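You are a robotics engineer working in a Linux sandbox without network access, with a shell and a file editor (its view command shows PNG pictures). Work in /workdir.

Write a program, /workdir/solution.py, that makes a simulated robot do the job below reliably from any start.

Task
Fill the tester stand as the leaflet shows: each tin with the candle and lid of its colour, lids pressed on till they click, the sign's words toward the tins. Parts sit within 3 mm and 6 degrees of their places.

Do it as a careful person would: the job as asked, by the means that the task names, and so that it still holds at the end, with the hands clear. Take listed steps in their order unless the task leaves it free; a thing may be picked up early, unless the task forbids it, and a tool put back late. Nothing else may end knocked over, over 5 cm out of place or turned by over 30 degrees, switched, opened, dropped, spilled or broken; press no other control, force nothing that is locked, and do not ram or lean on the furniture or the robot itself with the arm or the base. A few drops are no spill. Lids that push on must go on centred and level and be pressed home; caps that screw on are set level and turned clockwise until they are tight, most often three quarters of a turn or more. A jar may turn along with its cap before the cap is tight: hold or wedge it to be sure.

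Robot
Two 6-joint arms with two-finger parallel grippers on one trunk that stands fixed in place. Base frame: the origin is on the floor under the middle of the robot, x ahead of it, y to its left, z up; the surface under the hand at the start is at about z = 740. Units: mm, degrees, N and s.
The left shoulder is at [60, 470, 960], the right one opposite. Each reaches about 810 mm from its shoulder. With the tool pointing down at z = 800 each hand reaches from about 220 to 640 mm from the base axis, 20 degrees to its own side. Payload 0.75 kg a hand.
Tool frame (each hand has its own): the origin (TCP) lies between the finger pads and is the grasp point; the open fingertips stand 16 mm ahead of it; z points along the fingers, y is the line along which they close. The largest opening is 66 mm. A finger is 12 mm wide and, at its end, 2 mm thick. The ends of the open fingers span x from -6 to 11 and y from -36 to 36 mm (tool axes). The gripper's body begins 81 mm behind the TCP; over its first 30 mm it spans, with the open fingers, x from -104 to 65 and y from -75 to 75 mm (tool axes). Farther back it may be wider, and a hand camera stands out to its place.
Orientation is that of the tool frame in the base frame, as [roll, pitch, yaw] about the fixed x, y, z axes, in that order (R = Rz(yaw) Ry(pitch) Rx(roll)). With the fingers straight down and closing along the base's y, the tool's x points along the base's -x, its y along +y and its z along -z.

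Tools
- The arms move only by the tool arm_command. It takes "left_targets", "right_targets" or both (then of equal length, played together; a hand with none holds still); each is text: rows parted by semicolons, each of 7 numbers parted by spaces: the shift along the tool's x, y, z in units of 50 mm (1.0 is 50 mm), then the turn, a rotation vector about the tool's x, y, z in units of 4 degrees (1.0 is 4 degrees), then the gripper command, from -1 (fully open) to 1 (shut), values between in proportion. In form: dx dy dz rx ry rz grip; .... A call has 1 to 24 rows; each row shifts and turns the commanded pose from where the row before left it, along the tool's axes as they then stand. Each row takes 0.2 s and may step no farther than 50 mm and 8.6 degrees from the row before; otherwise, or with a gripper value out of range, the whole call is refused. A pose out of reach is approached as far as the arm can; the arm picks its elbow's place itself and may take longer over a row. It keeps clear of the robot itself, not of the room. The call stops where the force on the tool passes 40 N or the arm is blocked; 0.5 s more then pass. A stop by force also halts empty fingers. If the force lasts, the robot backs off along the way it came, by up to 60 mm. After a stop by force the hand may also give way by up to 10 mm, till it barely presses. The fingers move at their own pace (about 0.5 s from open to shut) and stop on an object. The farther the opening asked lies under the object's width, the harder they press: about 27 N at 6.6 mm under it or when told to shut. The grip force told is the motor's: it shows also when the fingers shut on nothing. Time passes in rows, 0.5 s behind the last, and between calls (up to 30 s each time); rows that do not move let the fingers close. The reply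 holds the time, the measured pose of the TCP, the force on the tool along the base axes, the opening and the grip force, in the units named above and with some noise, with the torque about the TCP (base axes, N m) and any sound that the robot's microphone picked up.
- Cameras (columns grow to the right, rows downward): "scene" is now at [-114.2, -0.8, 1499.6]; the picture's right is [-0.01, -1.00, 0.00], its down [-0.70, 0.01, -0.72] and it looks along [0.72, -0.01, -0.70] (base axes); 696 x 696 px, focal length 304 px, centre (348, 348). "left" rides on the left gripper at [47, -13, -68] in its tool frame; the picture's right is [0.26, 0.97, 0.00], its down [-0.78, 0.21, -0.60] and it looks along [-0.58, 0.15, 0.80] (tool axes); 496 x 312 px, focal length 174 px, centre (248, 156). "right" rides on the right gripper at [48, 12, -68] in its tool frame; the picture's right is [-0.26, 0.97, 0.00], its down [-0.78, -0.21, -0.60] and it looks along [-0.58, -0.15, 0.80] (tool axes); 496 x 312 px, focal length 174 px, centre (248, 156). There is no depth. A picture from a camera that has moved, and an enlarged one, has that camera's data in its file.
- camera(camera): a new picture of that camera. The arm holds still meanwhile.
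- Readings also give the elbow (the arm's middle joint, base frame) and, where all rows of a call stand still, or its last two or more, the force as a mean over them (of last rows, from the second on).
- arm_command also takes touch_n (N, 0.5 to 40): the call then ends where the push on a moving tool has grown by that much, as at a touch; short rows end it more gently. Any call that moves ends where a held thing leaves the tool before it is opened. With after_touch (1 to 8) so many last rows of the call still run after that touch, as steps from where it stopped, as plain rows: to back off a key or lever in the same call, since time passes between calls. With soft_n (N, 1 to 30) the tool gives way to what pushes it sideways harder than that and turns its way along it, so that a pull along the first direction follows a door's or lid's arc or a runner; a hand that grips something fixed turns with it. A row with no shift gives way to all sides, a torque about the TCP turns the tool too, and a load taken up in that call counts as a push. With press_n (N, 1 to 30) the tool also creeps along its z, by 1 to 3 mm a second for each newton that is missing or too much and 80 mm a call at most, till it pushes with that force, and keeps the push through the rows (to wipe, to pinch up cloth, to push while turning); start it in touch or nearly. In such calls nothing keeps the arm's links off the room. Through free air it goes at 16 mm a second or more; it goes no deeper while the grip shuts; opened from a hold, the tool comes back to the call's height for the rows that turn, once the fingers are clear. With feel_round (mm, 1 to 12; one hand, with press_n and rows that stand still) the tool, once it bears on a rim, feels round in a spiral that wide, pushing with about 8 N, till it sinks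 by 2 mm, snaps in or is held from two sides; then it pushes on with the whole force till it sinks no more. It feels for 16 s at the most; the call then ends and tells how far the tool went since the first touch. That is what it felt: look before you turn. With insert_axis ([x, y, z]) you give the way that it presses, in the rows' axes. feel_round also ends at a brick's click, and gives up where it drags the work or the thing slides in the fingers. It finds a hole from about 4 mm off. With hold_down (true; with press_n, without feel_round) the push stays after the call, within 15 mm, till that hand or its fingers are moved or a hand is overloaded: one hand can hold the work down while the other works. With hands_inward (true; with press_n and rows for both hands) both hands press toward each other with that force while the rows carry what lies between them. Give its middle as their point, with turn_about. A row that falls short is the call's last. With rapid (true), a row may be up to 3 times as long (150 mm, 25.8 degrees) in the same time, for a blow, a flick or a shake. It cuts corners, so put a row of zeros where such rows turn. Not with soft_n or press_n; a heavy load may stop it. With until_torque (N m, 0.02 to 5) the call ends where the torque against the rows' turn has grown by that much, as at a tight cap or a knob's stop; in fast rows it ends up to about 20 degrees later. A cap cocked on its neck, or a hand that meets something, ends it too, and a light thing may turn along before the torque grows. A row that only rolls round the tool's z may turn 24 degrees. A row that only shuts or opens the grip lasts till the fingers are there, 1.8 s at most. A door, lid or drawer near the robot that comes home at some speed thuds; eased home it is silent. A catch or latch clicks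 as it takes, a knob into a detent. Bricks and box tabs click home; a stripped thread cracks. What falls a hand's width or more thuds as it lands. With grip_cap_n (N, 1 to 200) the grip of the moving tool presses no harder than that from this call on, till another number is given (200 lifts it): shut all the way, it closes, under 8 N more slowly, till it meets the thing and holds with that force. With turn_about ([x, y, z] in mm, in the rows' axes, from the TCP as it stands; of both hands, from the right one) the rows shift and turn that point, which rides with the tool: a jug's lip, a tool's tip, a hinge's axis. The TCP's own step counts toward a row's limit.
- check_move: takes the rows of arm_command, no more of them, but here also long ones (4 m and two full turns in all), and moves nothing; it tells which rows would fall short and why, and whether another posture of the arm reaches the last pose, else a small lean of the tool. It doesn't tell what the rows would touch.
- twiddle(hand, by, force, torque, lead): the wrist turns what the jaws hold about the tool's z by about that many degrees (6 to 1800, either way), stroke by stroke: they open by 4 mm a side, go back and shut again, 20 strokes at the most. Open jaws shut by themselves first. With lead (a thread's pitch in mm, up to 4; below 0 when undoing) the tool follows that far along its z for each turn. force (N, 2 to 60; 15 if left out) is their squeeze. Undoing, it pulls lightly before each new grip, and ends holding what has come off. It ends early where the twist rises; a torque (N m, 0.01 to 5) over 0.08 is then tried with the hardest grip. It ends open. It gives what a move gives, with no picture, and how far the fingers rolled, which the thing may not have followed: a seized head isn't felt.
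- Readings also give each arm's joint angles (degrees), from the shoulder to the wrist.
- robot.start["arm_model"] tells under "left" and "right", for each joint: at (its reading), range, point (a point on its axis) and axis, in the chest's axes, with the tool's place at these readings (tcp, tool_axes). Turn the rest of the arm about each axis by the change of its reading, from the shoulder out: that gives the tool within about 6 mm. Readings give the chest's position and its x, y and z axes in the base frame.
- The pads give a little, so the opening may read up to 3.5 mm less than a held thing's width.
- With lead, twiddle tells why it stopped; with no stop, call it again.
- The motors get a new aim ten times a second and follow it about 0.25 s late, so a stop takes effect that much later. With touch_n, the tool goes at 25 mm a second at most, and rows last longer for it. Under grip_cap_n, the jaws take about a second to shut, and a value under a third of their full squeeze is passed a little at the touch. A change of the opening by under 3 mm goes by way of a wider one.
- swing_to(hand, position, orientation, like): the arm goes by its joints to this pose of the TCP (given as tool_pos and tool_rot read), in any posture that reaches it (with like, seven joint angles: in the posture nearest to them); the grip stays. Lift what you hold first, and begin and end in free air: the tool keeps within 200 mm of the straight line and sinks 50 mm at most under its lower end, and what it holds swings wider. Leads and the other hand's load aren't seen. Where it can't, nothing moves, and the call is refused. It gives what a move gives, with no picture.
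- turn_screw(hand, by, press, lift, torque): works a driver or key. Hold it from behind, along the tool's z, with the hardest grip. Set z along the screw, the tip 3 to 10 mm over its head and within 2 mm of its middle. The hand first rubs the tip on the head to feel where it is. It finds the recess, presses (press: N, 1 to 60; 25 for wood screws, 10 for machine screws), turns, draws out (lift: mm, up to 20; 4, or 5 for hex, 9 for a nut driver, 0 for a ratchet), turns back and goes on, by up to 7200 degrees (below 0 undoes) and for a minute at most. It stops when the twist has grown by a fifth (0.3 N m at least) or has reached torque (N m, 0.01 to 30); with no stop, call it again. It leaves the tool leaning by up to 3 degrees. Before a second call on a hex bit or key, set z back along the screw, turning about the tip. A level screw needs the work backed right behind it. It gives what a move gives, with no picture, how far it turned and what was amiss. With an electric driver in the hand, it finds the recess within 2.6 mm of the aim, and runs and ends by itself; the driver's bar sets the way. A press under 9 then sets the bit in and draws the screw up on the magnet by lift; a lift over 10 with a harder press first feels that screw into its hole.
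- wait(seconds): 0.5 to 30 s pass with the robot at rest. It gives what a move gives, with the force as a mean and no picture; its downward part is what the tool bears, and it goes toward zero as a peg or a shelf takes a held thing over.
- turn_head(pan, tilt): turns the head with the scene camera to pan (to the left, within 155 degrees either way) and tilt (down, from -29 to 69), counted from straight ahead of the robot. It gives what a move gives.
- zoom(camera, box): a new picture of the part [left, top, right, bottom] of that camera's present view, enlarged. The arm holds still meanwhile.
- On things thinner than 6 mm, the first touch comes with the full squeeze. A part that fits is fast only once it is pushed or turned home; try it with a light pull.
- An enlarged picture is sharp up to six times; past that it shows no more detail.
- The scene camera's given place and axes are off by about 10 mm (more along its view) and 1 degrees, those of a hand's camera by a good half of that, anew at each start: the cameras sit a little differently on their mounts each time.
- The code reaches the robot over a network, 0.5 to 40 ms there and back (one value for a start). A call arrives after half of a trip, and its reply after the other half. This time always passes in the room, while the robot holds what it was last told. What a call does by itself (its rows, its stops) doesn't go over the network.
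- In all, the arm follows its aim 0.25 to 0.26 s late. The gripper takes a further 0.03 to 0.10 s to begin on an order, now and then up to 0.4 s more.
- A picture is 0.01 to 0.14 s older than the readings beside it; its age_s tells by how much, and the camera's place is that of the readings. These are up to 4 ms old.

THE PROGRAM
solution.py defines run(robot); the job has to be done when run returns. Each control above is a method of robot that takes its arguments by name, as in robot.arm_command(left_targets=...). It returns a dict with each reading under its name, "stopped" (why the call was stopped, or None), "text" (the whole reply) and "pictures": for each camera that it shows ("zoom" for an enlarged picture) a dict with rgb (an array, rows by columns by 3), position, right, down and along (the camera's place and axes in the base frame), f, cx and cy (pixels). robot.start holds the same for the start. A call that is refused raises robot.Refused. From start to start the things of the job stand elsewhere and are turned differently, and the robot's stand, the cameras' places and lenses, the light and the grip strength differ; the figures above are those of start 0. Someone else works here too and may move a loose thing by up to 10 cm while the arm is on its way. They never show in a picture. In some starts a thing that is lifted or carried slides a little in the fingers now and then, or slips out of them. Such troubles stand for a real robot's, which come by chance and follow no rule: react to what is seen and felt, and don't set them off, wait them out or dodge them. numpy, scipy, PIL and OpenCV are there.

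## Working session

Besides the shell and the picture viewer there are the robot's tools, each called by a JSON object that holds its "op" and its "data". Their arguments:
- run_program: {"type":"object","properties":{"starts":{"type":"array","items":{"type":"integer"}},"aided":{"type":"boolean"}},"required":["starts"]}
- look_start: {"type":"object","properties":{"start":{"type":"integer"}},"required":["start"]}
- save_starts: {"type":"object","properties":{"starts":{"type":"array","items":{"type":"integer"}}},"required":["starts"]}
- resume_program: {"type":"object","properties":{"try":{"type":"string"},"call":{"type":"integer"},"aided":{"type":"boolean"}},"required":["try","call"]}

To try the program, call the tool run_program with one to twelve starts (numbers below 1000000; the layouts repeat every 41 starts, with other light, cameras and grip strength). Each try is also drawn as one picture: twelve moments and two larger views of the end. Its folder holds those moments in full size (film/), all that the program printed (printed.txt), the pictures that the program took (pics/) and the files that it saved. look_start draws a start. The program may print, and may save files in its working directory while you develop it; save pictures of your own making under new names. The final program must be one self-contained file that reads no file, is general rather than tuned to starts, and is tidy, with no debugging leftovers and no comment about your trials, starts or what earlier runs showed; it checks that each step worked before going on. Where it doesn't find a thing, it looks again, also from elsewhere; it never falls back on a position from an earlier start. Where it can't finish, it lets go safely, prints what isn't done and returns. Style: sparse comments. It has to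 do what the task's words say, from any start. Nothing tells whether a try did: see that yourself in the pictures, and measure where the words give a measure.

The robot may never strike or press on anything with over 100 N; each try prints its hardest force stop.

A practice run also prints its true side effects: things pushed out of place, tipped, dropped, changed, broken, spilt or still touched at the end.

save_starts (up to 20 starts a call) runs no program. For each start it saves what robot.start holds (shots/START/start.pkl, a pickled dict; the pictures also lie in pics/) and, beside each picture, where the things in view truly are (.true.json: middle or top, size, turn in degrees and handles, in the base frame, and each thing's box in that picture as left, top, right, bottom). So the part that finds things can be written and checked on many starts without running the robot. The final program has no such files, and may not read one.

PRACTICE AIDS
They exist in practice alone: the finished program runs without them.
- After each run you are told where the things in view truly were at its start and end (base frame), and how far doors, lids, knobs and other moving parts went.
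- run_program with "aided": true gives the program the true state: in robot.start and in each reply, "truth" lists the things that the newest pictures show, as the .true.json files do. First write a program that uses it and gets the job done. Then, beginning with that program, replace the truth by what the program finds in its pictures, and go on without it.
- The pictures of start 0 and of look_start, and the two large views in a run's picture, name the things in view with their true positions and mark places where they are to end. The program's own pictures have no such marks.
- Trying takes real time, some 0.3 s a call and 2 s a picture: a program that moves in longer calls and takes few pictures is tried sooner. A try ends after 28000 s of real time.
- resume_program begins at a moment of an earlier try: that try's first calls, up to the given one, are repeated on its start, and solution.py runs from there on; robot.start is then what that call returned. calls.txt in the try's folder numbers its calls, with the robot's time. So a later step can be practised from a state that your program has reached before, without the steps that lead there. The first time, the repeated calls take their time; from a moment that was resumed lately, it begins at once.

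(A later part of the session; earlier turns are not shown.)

```bash
cd /workdir; cat src/e_kit.py; cat src/b_things.py; cat dev/t50.py; cat dev/ed.py
```

```text
class Kit:
    """What is known of the things on the table, and the scene camera that watches them."""

    def __init__(self, robot):
        self.robot, self.misses, self.screens = robot, [], []
        self.wide = View(robot.camera(camera='scene')['pictures']['scene'])
        self.scene = view = self.zoom(guess_board(self.wide).p, 600)
        self.board, self.stand, self.holder = find_board(view), Stand(pose()), None
        self.leaflet = find_leaflet(view, self.board)
        find_stand(view, self.board, self.stand)
        self.rounds = {(k, c): Round(k, c, pose()) for k in SIZES for c in COLOURS}
        self.sign = Sign(pose())
        self.parts = [*self.rounds.values(), self.sign]
        for part in self.parts:
            part.state = LOST
        self.find_standing()
        things = self.landmarks()
        for reaches in ((4, 3), (3, 2, 2)):
            free = {t: self.play(t, 3.0) for t in things[1:]}
            refine(view, things, self.obstacles(), {view: spread([6, 6, 8], 0.6, view.T), **free}, reaches)
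        self.wide.T = view.T

    def zoom(self, point, half):
        u = self.wide.project(point)
        n = int(min(half * self.wide.f / norm(point - self.wide.T[:3, 3]), self.wide.size.min() / 2))
        left, top = np.clip(u - n, 0, self.wide.size - 2 * n).astype(int).tolist()
        view = View(self.robot.zoom(camera='scene', box=[left, top, left + 2 * n, top + 2 * n])['pictures']['zoom'])
        view.T = self.wide.T
        return view

    def having(self, *states):
        return [part for part in self.parts if part.state in states]

    def mark(self, part, state, T=None):
        T = part.T if T is None else T
        for load in self.load_of(part) if state == LOST else []:
            self.mark(load, LOST)
        part.tumbled |= (part.state, state) == (HELD, LOST)
        part.state, part.carrier = state, self.base_of(part) if state == SEATED else None
        part.T = T

    def doubt(self, part):
        """Only a look from close by can find the part there again."""
        self.mark(part, LOST)
        self.misses.append((part, part.middle))

    def load_of(self, thing):
        return [part for part in self.having(SEATED) if part.carrier.moves_with(thing)]

    def landmarks(self):
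        resting = [self.board, self.stand] + self.having(LOOSE)
        return resting + [part for thing in resting for part in self.load_of(thing)]

    def obstacles(self, but=()):
        return [t for t in self.landmarks() + [self.leaflet, self.holder] if t and not any(map(t.moves_with, but))]

    def play(self, thing, shift):
        """How far a resting thing may be from its known pose."""
        spin = 0.1 if isinstance(thing, Round) and upright(thing.T) else shift * (1.0 if thing is self.sign else 0.4)
        if 0.5 < angle(thing.axis, EZ) % 90 < 89.5 or (thing is self.stand and may_tip(self.board, thing)):
            return spread([shift, shift, 0.8], [2.5, 2.5, spin])
        return spread([shift, shift, 0.005], [0.005, 0.005, spin])

    def base_of(self, part):
        return self.stand if part.kind in ('tin', 'sign') else self.rounds['tin', part.colour]

    def place_of(self, part):
        """Where the part belongs, and how far above that it enters its base."""
        if part.kind == 'sign':
            return self.stand.T @ pose([0, SLOT_Y, SLOT_FLOOR]), STAND_TOP - SLOT_FLOOR
        if part.kind == 'tin':
            return self.stand.T @ pose([*POCKETS[part.colour], POCKET_FLOOR]), STAND_TOP - POCKET_FLOOR
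        tin, z = self.base_of(part), SEAT_IN_TIN[part.kind]
        return tin.T @ pose(z * EZ), tin.height - z

    def above_seat(self, part):
        """How far the part still has to go down; infinitely far unless it has entered its place squarely."""
        place, entry = self.place_of(part)
        T = inv(place) @ part.T
        askew = norm(turn_vector(T)) if part is self.sign else angle(T[:3, 2], EZ)
        self.misfit = np.round([norm(T[:2, 3]), T[2, 3], askew], 1)  #DBG
        slack = 2.5 if part.kind == 'candle' else 1
        return T[2, 3] if T[2, 3] < entry - 4 * slack and norm(T[:2, 3]) < 3.5 * slack and askew < 6 * slack else np.inf

    def ready_for(self, part):
        base = self.base_of(part)
        before = self.rounds['candle', part.colour] if part.kind == 'lid' else base
        return base is self.stand or before.state == SEATED

    def survey(self, screens):
        """Checks that things are still where they were, and finds those that are not."""
        view = self.zoom(self.board.p, 600)
        self.scene, self.screens = view, screens
        things, blockers = self.landmarks(), self.obstacles() + screens
        before = {t: t.T for t in things if not t.carrier}
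        fit = refine(view, things, blockers, {t: self.play(t, 1.5) for t in before}, (3, 2, 2))
        note('survey', *[f'{t.name}:{fit.share[t]:.2f}/{fit.sought[t]}' + (f'({norm(t.p - before[t][:3, 3]):.1f})' if t in before else '') for t in things])  #DBG
        trace_picture(view, [fit], 's')  #DBG
        for thing, T in before.items():
            if thing is not self.board and norm(thing.p - T[:3, 3]) < 2.5:
                thing.T = T
        if fit.sought.get(self.stand, 0) > 30 and fit.share[self.stand] < 0.5:
            find_stand(view, self.board, self.stand, self.load_of(self.stand), screens)
        for part in things[2:]:
            if fit.sought.get(part, 0) > 12 and not (part.kind == 'candle' and part.carrier):
                least = min(0.25 if part.carrier else 0.45, 0.7 * part.likeness - 0.05)
                part.likeness = likeness(view, part, paint_mask(view, part), [t for t in blockers[1:] if t is not part])
                if part.likeness < least:
                    note('gone', part.name, part.likeness)  #DBG
                    self.mark(part, LOST)
        note('   like', *[f'{t.likeness:.2f}' for t in things[2:]])  #DBG
        self.find_standing()

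    def watch_sign(self, T, target, fingers):
        """Corrects the held sign's pose within its plane, which the hand's camera may see edge on."""
        sign = Sign(T)
        if abs(unit(self.wide.T[:3, 3] - sign.p) @ T[:3, 1]) < 0.35:
            return T
        view, blockers = self.zoom(sign.middle, 220), self.obstacles() + fingers + [sign]
        things = [t for t in self.landmarks() if not target or t.moves_with(target)]
        refine(view, things, blockers, {view: spread(1.5, 0.01)})
        fit = search(view, [sign], blockers, {sign: spread([3, 0.05, 5], [0.1, 5, 0.1], T)})
        note('  watch', offset(inv(T) @ sign.T, pose()).round(1), round(fit.merit(sign), 2), fit.sought.get(sign), offset(view.T, self.wide.T).round(1))  #DBG
        trace_picture(view, [fit], 'w')  #DBG
        return sign.T if fit.found(sign, 0.45, 45) else T

    def find_standing(self):
        """Looks in the scene camera's picture for lost parts that stand on the board or the table."""
        for least in (0.55, 0.38):
            others = self.obstacles([self.board, self.holder if self.sign.state == LOST else None]) + self.screens
            found = [(merit, part, T) for part in self.having(LOST)
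                     for merit, T in standing_poses(self.scene, part, self.board, others) if merit > least]
            for merit, part, T in best_first(found):
                taken = [p.middle for p in self.having(LOOSE) if p.colour == part.colour]
                taken += [where for p, where in self.misses if p is part]
                if part.state == LOST and all(norm(apply(T, part.height / 2 * EZ) - p) > 25 for p in taken):
                    self.mark(part, LOOSE, T)
                    part.likeness = merit
                    part.merit = merit  #DBG
                    note('found', part.name, round(merit, 2), part.middle.round(), round(angle(part.axis, EZ)))  #DBG
                    if part is self.sign:
                        match_face(self.scene, part, others)
                        self.holder = holder_under(part)

    def traces_of(self, part, view, screens):
        """Points near which the view shows something of the part's colour."""
        _, patches = stray_paint(view, part, self.board, self.obstacles() + self.stand.markings() + screens)
        return [view.on_plane(patch.mean(0), BOARD_Z + 25) for patch in patches[:4]]

    def find_tumbled(self, part, view, fingers):
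        """Looks for a lost part in any attitude, in a hand camera's picture and the scene camera's together."""
        others, found = self.obstacles([self.board]), [(0, part.T)]
        views = {view: others + fingers, self.scene: others + self.screens}
        masks = {v: paint_mask(v, part) for v in views}
        for p in self.traces_of(part, view, fingers):
            if norm(p - view.T[:3, 3]) > 320:
                continue
            part.T = part.centred(p, np.eye(3))
            for part.T in tumbled_poses(part, [Silhouette(v, part, self.board, views[v]) for v in views]):
                for k, (part.T, cov) in enumerate([(part.T, spread(1.5, 6)), *resting_poses(part, self.board)]):
                    merit = refine(view, [part], views[view], {part: cov}, (6, 4, 2)).merit(part)
                    near, far = (likeness(v, part, masks[v], views[v]) for v in views)
                    found.append((merit * near * (0.6 + 0.4 * far) * (1.1 if k else 1), part.T))
        merit, T = best_first(found)[0]
        note('TUMBLED', part.name, round(merit, 2), apply(T, part.height / 2 * EZ).round(), round(angle(T[:3, 2], EZ)))  #DBG
        keep_kit(self, part, view, fingers, T)  #DBG
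        if merit > 0.4:
            self.mark(part, LOOSE, T)
            part.tumbled, part.likeness = True, 0
            if part.kind in MARKED_FACES:
                match_face(view, part, views[view])
PINK, PURPLE, GREEN, WOOD, GREY, BLACK, DARK, ANY = range(8)
LOST, LOOSE, HELD, SEATED = 'lost', 'loose', 'held', 'seated'


def edge_rows(X, tangent, inward, material, outline=True, shade=0, weight=1.0):
    """Edge samples: point, step to the next one, direction to the inside, and the inside's look."""
    E = np.empty((len(X), 13))
    E[:, :3], E[:, 3:6], E[:, 6:9] = X, tangent, inward
    E[:, 9:] = material, outline, shade, weight
    return E


def segment(a, b, inward, material, step=1.5, **look):
    a, b = np.asarray(a, float), np.asarray(b, float)
    n = max(2, int(norm(b - a) / step))
    return edge_rows(a + (np.arange(n)[:, None] + 0.5) / n * (b - a), (b - a) / n, inward, material, **look)


def rectangle(centre, u, v, material, **look):
    centre = np.asarray(centre, float)
    return [segment(centre + a - b, centre + a + b, -unit(a), material, **look)
            for a, b in ((u, v), (-u, v), (v, u), (-v, u))]


def spokes(n):
    a = np.arange(n) * 2 * np.pi / n
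    return np.c_[np.cos(a), np.sin(a), np.zeros(n)]


RING = spokes(120)
RING_STEP = np.cross(EZ, RING) * 2 * np.pi / len(RING)


def box_sides(lo, hi, eye):
    """The sides of a box's faces: their ends, then the normal and slant of that face and of the next one."""
    centre, half = np.add(hi, lo) / 2, np.subtract(hi, lo) / 2
    faces = [(n, unit(eye - centre - n * half) @ n) for n in (EX, EY, EZ, -EX, -EY, -EZ)]
    for (n, slant), (m, next_slant) in itertools.permutations(faces, 2):
        if slant > max(next_slant, 0) and not n @ m:
            middle, along = centre + (n + m) * half, (1 - np.abs(n + m)) * half
            yield middle - along, middle + along, n, slant, m, next_slant


def box_solid(lo, hi):
    """Convex solids are rows (n, d) of planes, with n.x + d < 0 inside."""
    return np.r_[np.c_[np.eye(3), -np.asarray(hi, float)], np.c_[-np.eye(3), lo]]


def hidden_by(solid, eye, X, margin):
    start = solid[:, :3] @ eye + solid[:, 3] - margin
    rate = (X - eye) @ solid[:, :3].T
    rate[np.abs(rate) < 1e-9] = 1e-9
    t = -start / rate
    return np.where(rate < 0, t, 0).max(1) < np.where(rate > 0, t, 1).min(1).clip(max=1)


class Thing:
    kind = colour = material = state = carrier = None
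    tumbled = clicked = False
    height, likeness = 0.0, 1.0

    def __init__(self, T):
        self.T = T

    @property
    def T(self):
        return self.carrier.T @ self.local if self.carrier else self.local

    @T.setter
    def T(self, T):
        self.local = inv(self.carrier.T) @ T if self.carrier else T

    def moves_with(self, body):
        return self is body or bool(self.carrier and self.carrier.moves_with(body))

    @property
    def p(self):
        return self.T[:3, 3]

    @property
    def axis(self):
        return self.T[:3, 2]

    @property
    def middle(self):
        return self.p + self.axis * self.height / 2

    @property
    def name(self):
        return f'{self.colour} {self.kind}' if self.colour else self.kind

    def centred(self, middle, R):
        return pose(middle, R) @ pose(-self.height / 2 * EZ)

    def distance(self, X):
        return (apply(inv(self.T), X) @ self.solid[:, :3].T + self.solid[:, 3]).max(-1)

    def hides(self, eye, X, margin=0.0):
        return hidden_by(self.solid, apply(inv(self.T), eye), apply(inv(self.T), X), margin)

    def covers(self, eye, X, margin):
        """Like hides, but what lies in an open tin stays in sight."""
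        return self.hides(eye, X, margin)

    def painted(self, eye, X):
        """Which of the rays from eye to X meet the thing's own colour."""
        return self.hides(eye, X)


class Board(Thing):
    kind = 'board'
    solid = box_solid([*-BOARD_HALF, TABLE_Z - BOARD_Z], [*BOARD_HALF, 0])

    def edges(self, eye):
        return rectangle([0, 0, 0], BOARD_HALF[0] * EX, BOARD_HALF[1] * EY, GREY, step=4)


class Round(Thing):
    """A tin, candle or lid; the origin is the middle of its underside."""

    def __init__(self, kind, colour, T):
        super().__init__(T)
        self.kind, self.colour = kind, colour
        self.radius, self.height = SIZES[kind]
        self.material, self.lying_rise = COLOURS.index(colour), self.radius
        self.points = np.vstack([self.radius * spokes(16) + z * EZ for z in (0, self.height)])
        self.solid = np.r_[np.c_[spokes(24), np.full(24, -self.radius)], [[0, 0, 1, -self.height], [0, 0, -1, 0]]]

    def through_mouth(self, eye, X, margin=0.0):
        eye, X = apply(inv(self.T), eye), apply(inv(self.T), X)
        mouth = eye + (X - eye) * (self.height - eye[2]) / np.minimum(X[:, 2:] - eye[2], -1e-6)
        return (norm(mouth[:, :2]) < self.radius - margin) & (self.kind == 'tin' and eye[2] > self.height)

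    def covers(self, eye, X, margin):
        return self.hides(eye, X, margin) & ~(self.through_mouth(eye, X, margin + TIN_WALL) & (self.distance(X) < -2))

    def painted(self, eye, X):
        return self.hides(eye, X) & ~self.through_mouth(eye, X)

    def edges(self, eye):
        r, h, paint = self.radius, self.height, self.material
        near = RING @ eye > r
        top, step = r * RING + h * EZ, r * RING_STEP
        if self.kind == 'lid':
            core = top - LID_FILLET * (RING + EZ)
            ray = eye - core
            top = core + LID_FILLET * unit(np.abs(ray[:, 2:]) * RING + np.abs((ray * RING).sum(1))[:, None] * EZ)
        out = []
        for rim, up, facing in ((top, EZ, eye[2] > h), (r * RING, -EZ, eye[2] < 0)):
            hollow = self.kind == ('tin' if up[2] > 0 else 'lid')
            if not facing:
                out.append(edge_rows(rim, step, -RING - up, paint)[near])
            elif hollow:
                inner = rim - TIN_WALL * RING
                out.append(edge_rows(inner, step, -RING - up, ANY, outline=False, shade=-1, weight=0.4)[~near])
                out.append(edge_rows(rim, step, RING - up, paint)[near])
            else:
                out.append(edge_rows(rim, step, -RING - up, paint)[~near])
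                if self.kind == 'candle':
                    out.append(edge_rows(rim, step, up - RING, paint, outline=False, shade=1)[near])
        if norm(eye[:2]) > r:
            for sign in (-1, 1):
                n = turn(sign * np.degrees(np.arccos(r / norm(eye[:2]))) * EZ) @ unit(eye * [1, 1, 0])
                out.append(segment(r * n + EZ, r * n + (h - 1.5) * EZ, -n, paint))
        return out


class Stand(Thing):
    kind, height = 'stand', STAND_TOP
    corners = ([-STAND_HALF[0], -STAND_HALF[1], 2.0], [*STAND_HALF, STAND_TOP])
    solid = box_solid(*corners)

    def markings(self):
        """The labels and the slot, which have the colours of parts."""
        return [Block(self.T @ pose([0, -STAND_HALF[1], 13]), box_solid([-98, 0, -7.5], [98, 1, 7.5]), ANY),
                Block(self.T @ pose([0, SLOT_Y, STAND_TOP]), box_solid([-30, -4, -1], [30, 4, 0]), ANY)]

    def edges(self, eye):
        out = [segment(a, b, -n - m, WOOD, outline=next_slant <= 0)
               for a, b, n, _, m, next_slant in box_sides(*self.corners, eye) if m[2] >= 0]
        lip = STAND_TOP - CHAMFER
        for paint, (x, y) in enumerate(POCKETS.values()):
            ring, step = POCKET_RADIUS * RING + [x, y, 0], POCKET_RADIUS * RING_STEP
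            far = (unit(eye - ring) * RING).sum(1) < -0.15
            out.append(edge_rows(ring + lip * EZ, step, -RING - EZ, WOOD, outline=False, shade=-1)[far])
            floor = ring + POCKET_FLOOR * EZ
            mouth = floor + (eye - floor) * (lip - POCKET_FLOOR) / max(eye[2] - POCKET_FLOOR, 1)
            seen = far & (norm(mouth[:, :2] - [x, y]) < POCKET_RADIUS - 2)
            out.append(edge_rows(floor, step, -RING - EZ, WOOD, outline=False, shade=1, weight=0.4)[seen])
            if eye[1] < -STAND_HALF[1] - 0.25 * norm(eye - [x, -STAND_HALF[1], 13]):
                out += rectangle([x, -STAND_HALF[1], 13], 30 * EX, 7.5 * EZ, paint, weight=0.4)
        centre = np.array([0, SLOT_Y, lip])
        for E in rectangle(centre, SLOT_HALF[0] * EX, SLOT_HALF[1] * EY, ANY, outline=False, shade=-1, weight=0.6):
            low = ((eye - E[:, :3]) * (E[:, 6:9] + EZ)).sum(1) < 0
            E[low, :3] += CHAMFER * (EZ - E[low, 6:9])
            if abs(eye[1] - SLOT_Y) < 2.5 * (eye[2] - STAND_TOP):
                out.append(E)
        return out


class Sign(Thing):
    """The origin is the middle of its lower edge; the words face along -y."""
    kind = 'sign'
    material = BLACK
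    (radius, lying_rise), height = SIGN_HALF, SIGN_HEIGHT
    corners = ([-SIGN_HALF[0], -SIGN_HALF[1], 0], [*SIGN_HALF, SIGN_HEIGHT])
    solid, points = box_solid(*corners), lattice(*corners, 20)

    def painted(self, eye, X):
        lo, hi = self.corners
        return Block(self.T, box_solid(lo + HOLDER_DEPTH * upright(self.T) * EZ, hi)).hides(eye, X)

    def edges(self, eye):
        """Seen at a low slant, a face mirrors the room instead of looking black, and the edge looks thinner."""
        out = []
        for a, b, n, slant, m, next_slant in box_sides(*np.multiply(self.corners, [1, 0.93, 1]), eye):
            weight = 3 if a[1] != b[1] else 1
            if slant > 0.3 and next_slant <= 0:
                out.append(segment(a, b, -m, BLACK, shade=-1, weight=weight))
            elif slant > 0.3 and next_slant < 0.25 and m[1]:
                out.append(segment(a, b, -m, BLACK, outline=False, shade=-1, weight=0.6))
            elif next_slant <= 0:
                out.append(segment(a, b, -n - m, ANY, outline=False, shade=-1, weight=0.3 * weight))
        return out


class Block(Thing):
    """Something that only hides things and is in the way."""
    kind = 'block'

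    def __init__(self, T, solid, material=None):
        super().__init__(T)
        self.solid, self.material = solid, material

    def edges(self, eye):
        return []


def holder_under(sign):
    return Block(sign.T, box_solid([-36, -12, -HOLDER_FLOOR], [36, 12, HOLDER_DEPTH]))


def finger_section(back, gap, side):
    """A finger's corners that far behind its tip: inner and outer on the -x side, then on the +x side."""
    inner, outer = gap / 2 + 0.1 * back, gap / 2 + 1.95 + 0.437 * back
    lo = -0.74 - 0.361 * back
    xy = [(lo, inner), (lo, outer), (9.1 + 0.26 * back, inner), (8.98 + 0.202 * back, outer)]
    return np.array([(x, side * y, 16 - back) for x, y in xy])


def finger_blocks(T, gap):
    out = []
    for side in (-1, 1):
        wedge = np.array([[0, 0, 1, -16], [0, 0, -1, -45], [-1, 0, 0.361, -6.52], [1, 0, 0.25, -13.1],
                          [0, -side, -0.1, gap / 2 + 1.6], [0, side, 0.437, -gap / 2 - 8.94]])
        ys = sorted((side * (gap / 2 + 4), side * (gap / 2 + 38)))
        out += [Block(T, wedge), Block(T, box_solid([-24, ys[0], -90], [31, ys[1], -37]))]
    return out


class Fingers(Thing):
    kind = 'fingers'

    def __init__(self, gap):
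        super().__init__(pose())
        self.gap = gap

    def edges(self, eye):
        out = []
        for side in (-1, 1):
            tip, a, b, c = (finger_section(back, self.gap, side) for back in (0, 2, 36, 55))
            out += [segment(a[0], c[0], EX + side * EY, BLACK, shade=-1),
                    segment(tip[0] + EX, tip[2] - EX, side * EY - EZ, BLACK, step=1, shade=-1, weight=2),
                    segment(a[3], b[3], -EX - side * EY, BLACK, shade=-1)]
        return out
import sys,glob,pickle,numpy as np,build,os
os.chdir('/tmp')
exec(build.text(True))
def recs(f):
    with open(f,'rb') as h:
        while True:
            try: yield pickle.load(h)
            except EOFError: return
class Backdrop(Block):
    def covers(self, eye, X, margin):
        return self.hides(eye, eye + 3 * (X - eye), margin)
def see(view,part,in_hand,fingers,smooth):
    part.T=in_hand
    results = [(refine(view, [part], fingers, {part: spread(0.001, 0.001)}, (2,)).merit(part), in_hand)]
    for scale, method in ((0.2, refine), (1, refine), (3, search)):
        if method is refine or best_first(results)[0][0] < 0.7:
            part.T, free = in_hand, {part: spread([3 * scale, 0.5, 3 * scale], [scale, 5 * scale, 0.7])}
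            merit = method(view, [part], fingers, free, (8, 5, 3, 2)).merit(part)
            results.append((merit - 0.05 * scale + (np.interp(merit,(0.65,0.85),(-0.1,0.06)) if smooth else 0.06 if merit > 0.75 else -0.1), part.T))
    m,T=best_first(results)[0]
    return offset(T,in_hand)[[0,2,4]].round(1),[round(float(r[0]),2) for r in results]
n=0
for f in sorted(sum([glob.glob(f'/workdir/runs/{r}_start*/held.pkl') for r in sys.argv[2:]],[])):
    for call,rgb,T,fo,c,kind,col,ih,T2,tool,gap,st in recs(f):
        if (kind=='sign')!=(sys.argv[1]=='s'): continue
        v=View(dict(rgb=rgb,right=T[:3,0],down=T[:3,1],along=T[:3,2],position=T[:3,3],f=fo,cx=c[0]+.5,cy=c[1]+.5))
        p=Sign(ih) if kind=='sign' else Round(kind,col,ih); fb=finger_blocks(pose(),gap)
        a=see(v,p,ih,fb,1); b=see(v,p,ih,[Backdrop(x.T,x.solid) for x in fb] if kind=='sign' else fb,1); n+=1
        if kind!='sign' and np.abs(a[0]-b[0]).max()<0.8: continue
        if max(np.abs(a[0]).max(),np.abs(b[0]).max())>1.5 or max(b[1])<0.75: print(f.split('/')[-2],call,kind,*a,'|',*b)
print(n)
def sub(f,a,b):
    f='/workdir/src/'+f; t=open(f).read(); assert t.count(a)==1,(f,a,t.count(a))
    open(f,'w').write(t.replace(a,b))
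def cut(f,a,b,new):
    p='/workdir/src/'+f; t=open(p).read(); i=t.index(a); j=t.index(b,i) if b else len(t)
    open(p,'w').write(t[:i]+new+t[j:])
```

```bash
cd /workdir; cat src/c_vision.py; sed -n 1,140p src/d_scene.py
```

```text
PURE_HUES = ((322, 369), (245, 322), (80, 175))
WARM_HUES = ((318, 376), (245, 374), (56, 175))  # light from the wood tints the parts' sides


def sample(image, u):
    u = np.asarray(u, np.float32)
    flat = u.reshape(-1, u.shape[-2], 2)
    parts = [cv2.remap(image, flat[k:k + 30000], None, cv2.INTER_LINEAR, borderMode=cv2.BORDER_REPLICATE)
             for k in range(0, len(flat), 30000)]
    return np.concatenate(parts).reshape(u.shape[:-1] + image.shape[2:])


class View:
    def __init__(self, picture):
        self.rgb = np.asarray(picture['rgb'], np.uint8)
        U, _, V = np.linalg.svd(np.array([picture['right'], picture['down'], picture['along']], float).T)
        self.T = pose(picture['position'], U @ V)
        self.f = picture['f']
        self.centre = np.array([picture['cx'], picture['cy']]) - 0.5
        self.size = np.array(self.rgb.shape[1::-1])
        self.image = cv2.GaussianBlur(self.rgb.astype(np.float32), (0, 0), 0.7)
        red, green, blue = cv2.split(self.image)
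        red = np.maximum(red, 1.4 * green * (red > 250) * (blue > green + 6))  # restores overexposed pink
        hue, sat, value = cv2.split(cv2.cvtColor(np.dstack([red, green, blue]), cv2.COLOR_RGB2HSV))
        tinted = (sat > 0.11) & (sat * value > 11)
        self.pure = [tinted & ((hue - lo) % 360 < hi - lo) for lo, hi in PURE_HUES]
        self.pure[PINK] &= sat < 0.67
        dark = (value < 0.45 * np.median(value)) & ~self.pure[PURPLE] & ~self.pure[GREEN]
        masks = [tinted & ((hue - lo) % 360 < hi - lo) for lo, hi in WARM_HUES]
        masks += [(sat > 0.24) & (hue > 12) & (hue < 55) & (value > 30), (sat < 0.2) & (value > 50) & (value < 215),
                  (value < 95) & (sat * value < 28), dark, value >= 0]
        self.masks = [m.astype(np.float32) for m in masks]
        self.value, self.sat = value, sat

    def project(self, X):
        Y = apply(inv(self.T), X)
        return self.f * Y[..., :2] / np.maximum(Y[..., 2:], 1.0) + self.centre

    def rays(self, u):
        u = np.asarray(u, float)
        return unit(np.concatenate([(u - self.centre) / self.f, np.ones(u.shape[:-1] + (1,))], -1)) @ self.T[:3, :3].T

    def on_plane(self, u, z):
        ray = self.rays(u)
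        return self.T[:3, 3] + ray * (z - self.T[2, 3]) / ray[..., 2:]

    def contains(self, u, border=3):
        return ((u > border) & (u < self.size - 1 - border)).all(-1)


class Edges:
    """The edge samples of some things that a view should show, about three pixels apart."""

    def __init__(self, view, things, blockers):
        eye = view.T[:3, 3]
        parts = [np.vstack([np.empty((0, 13))] + t.edges(apply(inv(t.T), eye))) for t in things]
        for t, E in zip(things, parts):
            E[:, :9] = (E[:, :9].reshape(-1, 3) @ t.T[:3, :3].T).reshape(-1, 9)
            E[:, :3] += t.p
        E = np.vstack(parts)
        owner = np.repeat(np.arange(len(things)), [len(p) for p in parts])
        u = view.project(E[:, :3])
        step = view.project(E[:, :3] + 0.5 * E[:, 3:6]) - view.project(E[:, :3] - 0.5 * E[:, 3:6])
        depth = (E[:, :3] - eye) @ view.T[:3, 2]
        keep = np.diff(np.floor(np.cumsum(np.minimum(norm(step) / 3, 1))), prepend=0) > 0
        index = np.flatnonzero(keep & view.contains(u) & (depth > 15))
        for b in blockers:
            margin = -0.5 if b.kind == 'board' else 2.0 * norm(b.p - eye) / view.f
            margin = min(margin, 0.8) if b.kind == 'stand' or b.carrier else margin
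            hidden = b.covers(eye, E[index, :3], margin)
            if b in things:
                hidden &= owner[index] != things.index(b)
            index = index[~hidden]
        E, depth = E[index], depth[index, None]
        self.view, self.X, self.u, self.owner = view, E[:, :3], u[index], owner[index]
        self.material, self.outline, self.shade, self.weight = E[:, 9].astype(int), E[:, 10] > 0, E[:, 11], E[:, 12]
        self.tangent = unit(step[index])
        n = self.tangent[:, ::-1] * [-1, 1]
        inward = view.project(self.X + 0.3 * E[:, 6:9]) - self.u
        self.normal = n * np.where((inward * n).sum(1) > 0, -1, 1)[:, None]
        along = -(self.normal * (self.u - view.centre)).sum(1, keepdims=True)
        self.gradient = np.c_[view.f * self.normal, along] / depth @ view.T[:3, :3].T

    def masks_at(self, masks, u):
        out = np.zeros(u.shape[:-1], np.float32)
        for m in np.unique(self.material):
            out[self.material == m] = sample(masks[m], u[self.material == m])
        return out

    def candidates(self, reach):
        """Where along each outward normal the picture has edges, and how well these suit."""
        s = np.arange(-reach - 1, reach + 1.01, 0.5)
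        u = self.u[:, None] + s[:, None] * self.normal[:, None]
        profile = sum(sample(self.view.image, u + k * self.tangent[:, None]) for k in (-1.2, 0, 1.2)) / 3
        change = profile[:, 2:] - profile[:, :-2]
        g = norm(change)
        a, b, c = g[:, :-2], g[:, 1:-1], g[:, 2:]
        where = s[2:-2] + (0.25 * (a - c) / np.minimum(a - 2 * b + c, -1e-6)).clip(-0.5, 0.5)
        u, n = u[:, 2:-2], self.normal[:, None]
        inside = np.maximum(*(self.masks_at(self.view.masks, u - k * n) for k in (1.2, 2.2)))
        outside = self.masks_at(self.view.masks, u + 3 * n) * self.outline[:, None]
        quality = ((b >= a) & (b > c) & (b > 3.5)) * b / (b + 12) * (0.08 + 0.92 * inside) * (1 - 0.5 * outside)
        return where, quality * (self.shade[:, None] * change[:, 1:-1].sum(2) <= 0)


class Fit:
    """How well the edges of each thing were found, and how sure the poses are."""

    def __init__(self):
        self.share, self.count, self.sought, self.cov = {}, {}, {}, {}

    def found(self, thing, share=0.5, count=15):
        group = [t for t in self.count if t.moves_with(thing)]
        surplus = sum((self.share[t] - share) * self.sought[t] for t in group)
        return surplus >= 0 and sum(self.count[t] for t in group) >= count

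    def merit(self, thing):
        sought = self.sought.get(thing, 0)
        return self.share.get(thing, 0) * sought / (sought + 4)

    def total(self):
        return sum(self.count.values())

    def overall(self):
        return self.total() / max(sum(self.sought.values()), 1)


def refine(view, things, blockers, free, reaches=(6, 3, 2), priors=None):
    """Moves the view and things in `free` (a dict of covariances) till the edges match the picture."""
    bodies = list(free)
    priors = {b: (priors or {}).get(b, b.T) for b in bodies}
    information = np.zeros((6 * len(bodies),) * 2)
    for k, b in enumerate(bodies):
        information[6 * k:6 * k + 6, 6 * k:6 * k + 6] = np.linalg.inv(free[b])
    fit = Fit()
    for reach in reaches:
        E = Edges(view, things, blockers)
        if len(E.X) < 6:
            return Fit()
        where, quality = E.candidates(reach)
        J = np.hstack([np.c_[E.gradient, np.radians(np.cross(E.X - b.T[:3, 3], E.gradient))]
                       * (-1 if b is view else np.array([t.moves_with(b) for t in things])[E.owner, None])
                       for b in bodies])
        pull = information @ np.concatenate([offset(priors[b], b.T) for b in bodies])
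        x, rows = np.zeros(J.shape[1]), np.arange(len(J))
        for scale in np.geomspace(0.6 * reach, max(0.2 * reach, 0.6), 5):
            match = quality / (1 + ((where - (J @ x)[:, None]) / scale) ** 2)
            best = match.argmax(1)
            d = where[rows, best]
            w = E.weight * match[rows, best] / (1 + ((d - J @ x) / (2 * scale)) ** 2) / scale ** 2
            H = J.T @ (J * w[:, None]) + information
            x = np.linalg.solve(H, J.T @ (w * d) + pull)
        for k, b in enumerate(bodies):
            b.T = nudged(b.T, x[6 * k:6 * k + 6])
    good = (np.abs(d - J @ x) < 1.0) & (quality[rows, best] > 0.15)
    cov = np.linalg.inv(H)
    fit.cov = {b: cov[6 * k:6 * k + 6, 6 * k:6 * k + 6] for k, b in enumerate(bodies)}
    for k, t in enumerate(things):
        mine = E.owner == k
        fit.count[t], fit.sought[t] = int(good[mine].sum()), int(mine.sum())
        fit.share[t] = (E.weight * good)[mine].sum() / max(E.weight[mine].sum(), 1)
    fit.E, fit.good, fit.res = E, good, d - J @ x  #DBG
    return fit


def rough_poses(view, things, blockers, body, cov, tries=1500, keep=3):
    """Poses of the view or of a thing, drawn from cov, at which the outlines enclose the right colours."""
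    E = Edges(view, things, blockers)
    if E.outline.sum() < 6:
        return []
    weight = E.outline / np.sqrt(np.bincount(E.owner, E.outline)[E.owner] + 20)
    index = np.flatnonzero(E.outline)
    index = index[::1 + len(index) // 300]
    X, normal, weight, E.material = E.X[index], E.normal[index, None], weight[index], E.material[index]
    origin, sign = body.T[:3, 3], -1 if body is view else 1
    random = np.random.default_rng(0)
    root = np.linalg.cholesky(cov)

    def score(x, blur):
        masks = {m: cv2.GaussianBlur(view.masks[m], (0, 0), blur) for m in np.unique(E.material)}
        R = Rotation.from_rotvec(sign * x[:, 3:], degrees=True).as_matrix()
        u = view.project(np.einsum('kij,nj->nki', R, X - origin) + origin + sign * x[:, :3])
        contrast = E.masks_at(masks, u - 1.3 * blur * normal) - E.masks_at(masks, u + 1.3 * blur * normal)
        return weight @ contrast

    x = random.normal(size=(tries, 6)) @ root.T * random.uniform(0.3, 1.5, (tries, 1))
    for blur, scale, count in ((4, 0.3, 20), (2.5, 0.12, 10), (1.5, 0.05, keep)):
        best = x[np.argsort(-score(x, blur))[:count]]
        x = np.r_[best, np.repeat(best, 30, 0) + scale * random.normal(size=(30 * count, 6)) @ root.T]
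    return [nudged(body.T, b) for b in best]


def search(view, things, blockers, free, reaches=(5, 3, 2)):
    """Like refine, for one body that may be far from where it is thought to be."""
    body, = free
    priors, results = {body: body.T}, []
    for body.T in [body.T] + rough_poses(view, things, blockers, body, free[body]):
        fit = refine(view, things, blockers, free, reaches, priors)
        results.append((sum(fit.count[t] * fit.share[t] for t in fit.count), fit, body.T))
    _, fit, body.T = best_first(results)[0]
    return fit
# The face's normal and distance from the middle, the radius of its marks and their least contrast.
MARKED_FACES = {'sign': (-EY, 2, 20, 0.45), 'candle': (EZ, 12, 5, 0.08), 'lid': (-EZ, 6, 25, 0.14)}


def plan_view(view, mask, z, step):
    """A grid on the plane at height z, and the mask's values there."""
    x, y = np.meshgrid(np.arange(150, 1000, step), np.arange(-750, 750, step), indexing='ij')
    X = np.dstack([x, y, np.full(x.shape, z)])
    u = view.project(X)
    plan = sample(mask.astype(np.float32), u)
    plan[~view.contains(u)] = 0
    return X, plan


def correlate(image, kernel):
    return cv2.filter2D(image, -1, kernel.astype(np.float32), borderType=cv2.BORDER_CONSTANT)


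def edge_field(image):
    """Edge directions as the cosine and sine of twice their angle, fading where there is no edge."""
    gx, gy = np.gradient(np.atleast_3d(image).astype(np.float32), axis=(0, 1))
    strength = (gx * gx + gy * gy).sum(2) + 100
    return [cv2.GaussianBlur(f.sum(2) / strength, (0, 0), 0.8) for f in (gx * gx - gy * gy, 2 * gx * gy)]


def blobs(mask, least):
    count, labels, stats, _ = cv2.connectedComponentsWithStats(mask.astype(np.uint8))
    return [np.argwhere(labels == k)[:, ::-1] for k in range(1, count) if stats[k, cv2.CC_STAT_AREA] >= least]


def guess_board(view, step=8):
    X, plan = plan_view(view, view.masks[GREY] * (view.value > 80), BOARD_Z, step)
    grid = step * np.dstack(np.mgrid[-45:46, -45:46])
    found = []
    for yaw in range(-120, -59, 2):
        R = turn(yaw * EZ)
        outside = (np.abs(grid @ R[:2, :2]) - BOARD_HALF).max(-1)
        inner, outer = outside < 0, (outside > step) & (outside < 3 * step)
        score = correlate(plan, inner / inner.sum() - outer / outer.sum())
        found.append((score.max(), pose(X.reshape(-1, 3)[score.argmax()], R)))
    return Board(best_first(found)[0][1])


def find_board(view):
    """Finds the board and corrects the view's pose by it."""
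    board, given = guess_board(view), view.T
    refine(view, [board], [], {board: spread([20, 20, 0.01], [0.01, 0.01, 3])}, (12, 8))
    fit = refine(view, [board], [], {view: spread([8, 8, 16], 1.0, view.T)}, (12, 8, 4, 2, 2))
    if not fit.found(board, 0.4):
        raise Setback('the kit board is not in sight')
    back = nudged(view.T, offset(given, view.T) * [1, 1, 0, 0, 0, 1]) @ inv(view.T)
    board.T, view.T = back @ board.T, back @ view.T
    return board


def stand_guesses(view, board, step=3):
    X, plan = plan_view(view, view.image, BOARD_Z + STAND_TOP - 1, step)
    field = edge_field(plan)
    near = (np.abs(apply(inv(board.T), X)[..., :2]) < BOARD_HALF + 60).all(-1)
    grid = step * np.dstack(np.mgrid[-42:43, -42:43])
    found = []
    for yaw in range(0, 360, 4):
        R = turn(yaw * EZ)
        local = grid @ R[:2, :2]
        depth = np.min([(STAND_HALF - np.abs(local)).min(-1), (np.abs(local - [0, SLOT_Y]) - SLOT_HALF).max(-1)]
                       + [norm(local - p) - POCKET_RADIUS for p in POCKETS.values()], 0)
        score = near * sum(map(correlate, field, edge_field(30 * np.clip(depth / step, -1, 1))))
        found.append((score.max(), pose(X.reshape(-1, 3)[score.argmax()] - (STAND_TOP - 1) * EZ, R)))
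    return [T for _, T in best_first(found)[:5]]


def find_stand(view, board, stand, load=(), blockers=()):
    """Sets the pose of the stand, which may already carry some parts."""
    things, before = [stand, *load], stand.T
    blockers = [*blockers, *things]
    guesses = stand_guesses(view, board)
    if load:
        guesses += rough_poses(view, things, things, stand, spread([50, 50, 0.1], [0.1, 0.1, 20]), 4000)
    results = []
    for stand.T in guesses:
        for reaches in ((8, 6, 4, 3), (5, 3, 2)):
            fit = refine(view, things, blockers, {stand: spread([6, 6, 0.5], [1, 1, 3])}, reaches)
        results.append((fit.total() / (sum(fit.sought.values()) + 20), stand.T))
    share, stand.T = best_first(results)[0]
    note('find_stand', [round(r[0], 2) for r in results])  #DBG
    if share < 0.45:
        stand.T = before
        raise Setback('the stand is not in sight')
    if not may_tip(board, stand):
        stand.T = pose([*stand.p[:2], BOARD_Z], align(stand.axis, EZ) @ stand.T[:3, :3])


def find_leaflet(view, board):
    """The leaflet as a wall behind the board, if there is one."""
    X, pale = plan_view(view, (view.sat < 0.29) & (view.value > 150), TABLE_Z, 3)
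    Y = apply(inv(board.T), X)
    pale = (pale > 0.5) & (Y[..., 1] > BOARD_HALF[1] + 5) & (Y[..., 1] < BOARD_HALF[1] + 280) & (abs(Y[..., 0]) < 420)
    patch = max(blobs(pale, 1500), key=len, default=None)
    if patch is None:
        return None
    hull = cv2.approxPolyDP(cv2.convexHull(X[patch[:, 1], patch[:, 0], :2].astype(np.float32)), 8, True)[:, 0]
    sides = [(a, b) for a, b in zip(hull, np.roll(hull, 1, 0)) if abs(a[1] - b[1]) > 200]
    if not sides:
        return None
    a, b = min(sides, key=lambda s: s[0][0] + s[1][0])
    yaw, half = -np.degrees(np.arctan((a[0] - b[0]) / (a[1] - b[1]))), norm(a - b) / 2
    solid = box_solid([0, -half, 0], [200, half, 270])
    solid[3, :3] = turn(12 * EY) @ -EX
    return Block(pose([*(a + b) / 2, TABLE_Z], turn(yaw * EZ)), solid)


def past_edge(board, p):
    """How far a point lies outside the board, and which way that is."""
    local = apply(inv(board.T), p)[:2]
    beyond = np.abs(local) - BOARD_HALF
    way = np.sign(local) * (unit(beyond) if beyond.min() > 0 else beyond == beyond.max())
    return norm(beyond) if beyond.min() > 0 else beyond.max(), board.T[:3, :2] @ way


def may_tip(board, stand):
    return max(past_edge(board, p)[0] for p in apply(stand.T, list(itertools.product(*zip(*stand.corners))))) > 38


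def resting_poses(part, board):
    """How the part may lie with its middle about where it is now, as poses with their covariances."""
    middle, on_side = part.middle, abs(part.axis[2]) < 0.5
    out, way = past_edge(board, middle)
    rise = part.lying_rise if on_side else part.height / 2 + HOLDER_FLOOR * (part.kind == 'sign')
    R = align(part.axis, part.axis * ([1, 1, 0] if on_side else EZ)) @ part.T[:3, :3]
    if part.kind == 'sign' and on_side:
        R = align(R[:, 1], R[:, 1] * EZ) @ R
    spin = 15 if on_side or part.kind == 'sign' else 0.1
    poses = [(part.centred([*middle[:2], z + rise], R), spread([4, 4, 0.005], [0.005, 0.005, spin]))
             for z, fits in ((BOARD_Z, out < 5), (TABLE_Z, out > part.radius - 6)) if fits]
    if -8 < out < part.radius + 4:
        tilt = np.arcsin((BOARD_Z - TABLE_Z) / min(part.radius + out - 0.2 * rise, 2 * part.radius))
        z = TABLE_Z + part.radius * np.sin(tilt) + rise * np.cos(tilt)
        tipped = turn(np.degrees(tilt) * np.cross(EZ, way)) @ R
        poses.append((part.centred([*middle[:2], z], tipped), spread([4, 4, 0.7], [3, 3, spin])))
    return poses
```

```bash
cd /workdir; sed -n 1,60p src/a_base.py; sed -n 140,277p src/d_scene.py; ls runs | tail -30; ls runs/*/inspect.pkl | wc -l
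```

```text
"""Fills the candle tester stand: tins, then candles, then lids, then the sign.

Poses are 4x4 matrices in mm. The kit's parts are tracked by fitting their edges to the pictures,
which also tells where each hand truly is.
"""
import contextlib
import itertools

import cv2
import numpy as np
from scipy.spatial.transform import Rotation

TABLE_Z = 740.0
BOARD_Z = 749.0
BOARD_HALF = np.array([310.0, 130.0])
COLOURS = ('pink', 'purple', 'green')  # left to right on the leaflet, slot at the back
SIZES = {'tin': (26.0, 36.0), 'candle': (23.5, 24.0), 'lid': (28.5, 12.0)}  # radius, height
SEAT_IN_TIN = {'candle': 3.0, 'lid': 26.0}
TIN_WALL = 1.2
LID_FILLET = 1.5
STAND_HALF = (106.0, 50.0)
STAND_TOP = 24.0
CHAMFER = 1.5
POCKETS = {c: np.array([68.0 * (i - 1), -14.0]) for i, c in enumerate(COLOURS)}
POCKET_RADIUS = 26.6
POCKET_FLOOR = 12.0
SLOT_Y = 36.0
SLOT_HALF = (28.6, 2.3)
SLOT_FLOOR = 10.0
SIGN_HALF = (28.0, 2.0)
SIGN_HEIGHT = 70.0
HOLDER_FLOOR, HOLDER_DEPTH = 2.0, 13.0
FULL_GAP = 66.0
PINCH = np.array([4.1, 0.0, 15.0])  # where the toed-in fingertips meet, in the tool frame
EX, EY, EZ = np.eye(3)


class Setback(Exception):
    """A step did not work out and may be tried again."""


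def turn(vector):
    return cv2.Rodrigues(np.radians(np.asarray(vector, float)))[0]


def turn_vector(R):
    return Rotation.from_matrix(R[:3, :3]).as_rotvec(degrees=True)


def pose(p=(0, 0, 0), R=None):
    T = np.eye(4)
    T[:3, 3] = p
    if R is not None:
        T[:3, :3] = R[:3, :3]
    return T


def inv(T):
    return pose(-T[:3, :3].T @ T[:3, 3], T[:3, :3].T)

    return poses


def window(view, part, margin):
    """Pixels round the part, and points behind it on their rays."""
    distance = norm(part.middle - view.T[:3, 3])
    n = int((np.hypot(part.radius, part.height / 2) + margin) * view.f / distance * 1.15)
    u = np.dstack(np.mgrid[-n:n + 1, -n:n + 1][::-1]) + np.round(view.project(part.middle))
    return u, view.T[:3, 3] + view.rays(u).reshape(-1, 3) * (distance + 100)


def paint_mask(view, part):
    """Where the view has the part's colour; the sign's words count as black."""
    kernel = np.ones((int(3.3 * view.f / (view.T[2, 3] - TABLE_Z)) * 2 + 1,) * 2)
    if part.kind == 'sign':
        return cv2.morphologyEx(view.masks[DARK], cv2.MORPH_CLOSE, kernel, iterations=2)
    pure = cv2.medianBlur(view.pure[part.material].astype(np.uint8), 3)
    return view.masks[part.material] * cv2.dilate(pure, kernel, iterations=2)


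def likeness(view, part, mask, blockers):
    """The overlap, from 0 to 1, of the mask with what the part would show there."""
    u, X = window(view, part, 8)
    eye = view.T[:3, 3]
    near = part.hides(eye, X, 6.0)
    X, seen = X[near], sample(mask, u).ravel()[near] > 0.5
    drawn = part.painted(eye, X)
    shows = drawn | ~part.hides(eye, X)
    for b in blockers:
        shows &= ~b.hides(eye, X - (100 + part.radius) * unit(X - eye))
    return (drawn & seen & shows).sum() / max(((drawn | seen) & shows).sum(), 0.25 * drawn.sum(), 1)


def stray_paint(view, part, board, others):
    """The part's colour where nothing known accounts for it: as a mask, and as patches of a likely size."""
    eye, mask = view.T[:3, 3], paint_mask(view, part)
    pixels = np.argwhere(mask > 0)[:, ::-1]
    X = view.on_plane(pixels, TABLE_Z)
    known = (view.rays(pixels)[:, 2] > 0) | (np.abs(apply(inv(board.T), X)[:, :2]) > BOARD_HALF + 260).any(1)
    for t in others:
        if t.material in (part.material, ANY):
            known |= t.hides(eye, X, 1.0)
        elif t.kind == 'block':
            known |= t.hides(eye, X - 45 * unit(X - eye))
    mask[pixels[known, 1], pixels[known, 0]] = 0
    areas = [(len(patch) * (norm(view.on_plane(patch.mean(0), BOARD_Z + 20) - eye) / view.f) ** 2, patch)
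             for patch in blobs(mask, 15)]
    return mask, [patch for area, patch in best_first(areas) if 120 < area < 12000]


def standing_poses(view, part, board, others):
    """Poses at which the view may show the part standing free, with a merit from 0 to 1 for each."""
    eye, found = view.T[:3, 3], []
    mask, patches = stray_paint(view, part, board, others)
    for patch in patches:
        middle = view.on_plane(patch.mean(0), BOARD_Z + part.height / 2)
        part.T = part.centred(middle, board.T)
        u, X = window(view, part, 6)
        drawn = part.painted(eye, X)
        kernel = (0.9 * drawn + 0.7 * part.hides(eye, X) - 0.6 * part.hides(eye, X, 4.0)) / max(drawn.sum(), 1)
        lo, hi = np.maximum(patch.min(0) - len(u), 0), patch.max(0) + len(u)
        score = correlate(mask[lo[1]:hi[1], lo[0]:hi[0]], kernel.reshape(u.shape[:2]))
        peaks = np.argwhere((score > 0.15) & (score == cv2.dilate(score, np.ones((len(u) // 2,) * 2))))
        guesses = [(score[y, x], lo + [x, y]) for y, x in peaks if norm(patch - lo - [x, y]).min() < len(u) / 3]
        for _, pixel in best_first(guesses)[:2]:
            part.T = part.centred(view.on_plane(pixel, middle[2] - 3), board.T)
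            for part.T, cov in resting_poses(part, board):
                part.T = rest = shifted(part.T, view.on_plane(pixel, part.middle[2]) - part.middle)
                for reaches in ((5, 4), (3, 2)):
                    holder = [holder_under(part)] if part.kind == 'sign' else []
                    fit = refine(view, [part], others + holder, {part: cov}, reaches)
                raised = apply(part.T, part.points + 5 * EZ)
                free = all(t.distance(raised).min() > -4 for t in others if t.kind == 'stand')
                if free and fit.found(part, 0.3, 8):
                    rests = np.exp(-(angle(part.axis, rest[:3, 2]) / 15) ** 2)
                    found.append((rests * fit.share[part] * likeness(view, part, mask, others), part.T))
    return found


class Silhouette:
    """Rates poses near the part's present one by how well it would cover its stray paint in a view."""

    def __init__(self, view, part, board, others):
        self.view, self.part, self.eye = view, part, view.T[:3, 3]
        u, X = window(view, part, 45)
        rays = unit(X - self.eye)
        hidden = np.mean([np.any([b.hides(self.eye, X - back * rays) for b in others], 0) for back in (85, 125)], 0)
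        against = (1 - sample(paint_mask(view, part), u)) * (1 - hidden.reshape(u.shape[:2]))
        gain = (sample(stray_paint(view, part, board, others)[0], u) - against) * view.contains(u) / len(u) ** 2
        self.corner, self.gain = u[0, 0], gain.astype(np.float32)

    def enclosed(self, u):
        return np.vdot(self.gain, cv2.fillConvexPoly(np.zeros_like(self.gain), cv2.convexHull(u), 1))

    def rate(self, T):
        X = apply(T, self.part.points)
        u = (self.view.project(X) - self.corner).round().astype(np.int32)
        open_to_view = self.part.kind == 'tin' and (self.eye - X[-1]) @ T[:3, 2] > 0
        return self.enclosed(u) - (self.enclosed(u[len(u) // 2:]) if open_to_view else 0)


def tumbled_poses(part, silhouettes):
    """Poses of any attitude near the part's present one that suit the silhouettes."""
    random = np.random.default_rng(0)

    def rated(middle, R):
        T = part.centred(middle, R)
        return sum(s.rate(T) for s in silhouettes), middle, R

    attitudes = Rotation.from_quat(random.normal(size=(1500, 4))).as_matrix()
    starts = [rated(random.normal(part.middle, 14), R) for R in attitudes]
    poses = []
    for best in best_first(starts)[:10]:
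        for size in np.geomspace(5, 0.6, 400):
            nearby = rated(random.normal(best[1], size), turn(random.normal(0, 3 * size, 3)) @ best[2])
            best = best_first([best, nearby])[0]
        poses.append(part.centred(*best[1:]))
    return poses


def match_face(view, part, blockers):
    """Turns the part over if need be. Its outline is the same either way, but the sign's words,
    a candle's wick and a lid's hollow show on one face only."""
    normal, depth, radius, contrast = MARKED_FACES[part.kind]
    eye, centre = view.T[:3, 3], pose(part.middle, part.T)
    facing = np.sign(apply(inv(centre), eye) @ normal) * normal
    disc = np.vstack([radius * share ** 0.5 * RING for share in np.linspace(0, 1, 20)]) @ align(EZ, abs(normal)).T
    X = apply(centre, disc + depth * facing)
    shows = view.contains(view.project(X)) & ~np.any([b.hides(eye, X, 1.5) for b in blockers], 0)
    if shows.mean() < 0.6 or angle(eye - X[0], centre[:3, :3] @ facing) > 72:
        return
    detail = sample(cv2.morphologyEx(np.log(view.image.sum(2) + 60), cv2.MORPH_GRADIENT, None), view.project(X[shows]))
    marked = np.percentile(detail, 90) > contrast
    R = turn(180 * (EZ if normal[1] else EX) * (marked != (facing @ normal > 0)))
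    if normal[1] and marked and np.cov(detail, disc[shows, 2])[0, 1] < 0:
        R = R @ turn(180 * EY)
    note('FLIP' if R.trace() < 2 else '  face', part.name, round(np.percentile(detail, 90), 2), round(np.cov(detail, disc[shows, 2])[0, 1], 2))  #DBG
    part.T = part.centred(part.middle, centre[:3, :3] @ R)
039_start70
039_start82
039_start83
039_start85
039_start87
039_start89
039_start91
039_start93
040_start44
040_start57
040_start87
040_start91
041_start102
041_start67
041_start82
041_start85
041_start87
041_start91
042_start102
042_start143
042_start19
042_start82
043_start105
043_start106
043_start110
043_start86
043_start87
043_start88
043_start92
043_start97
96
```

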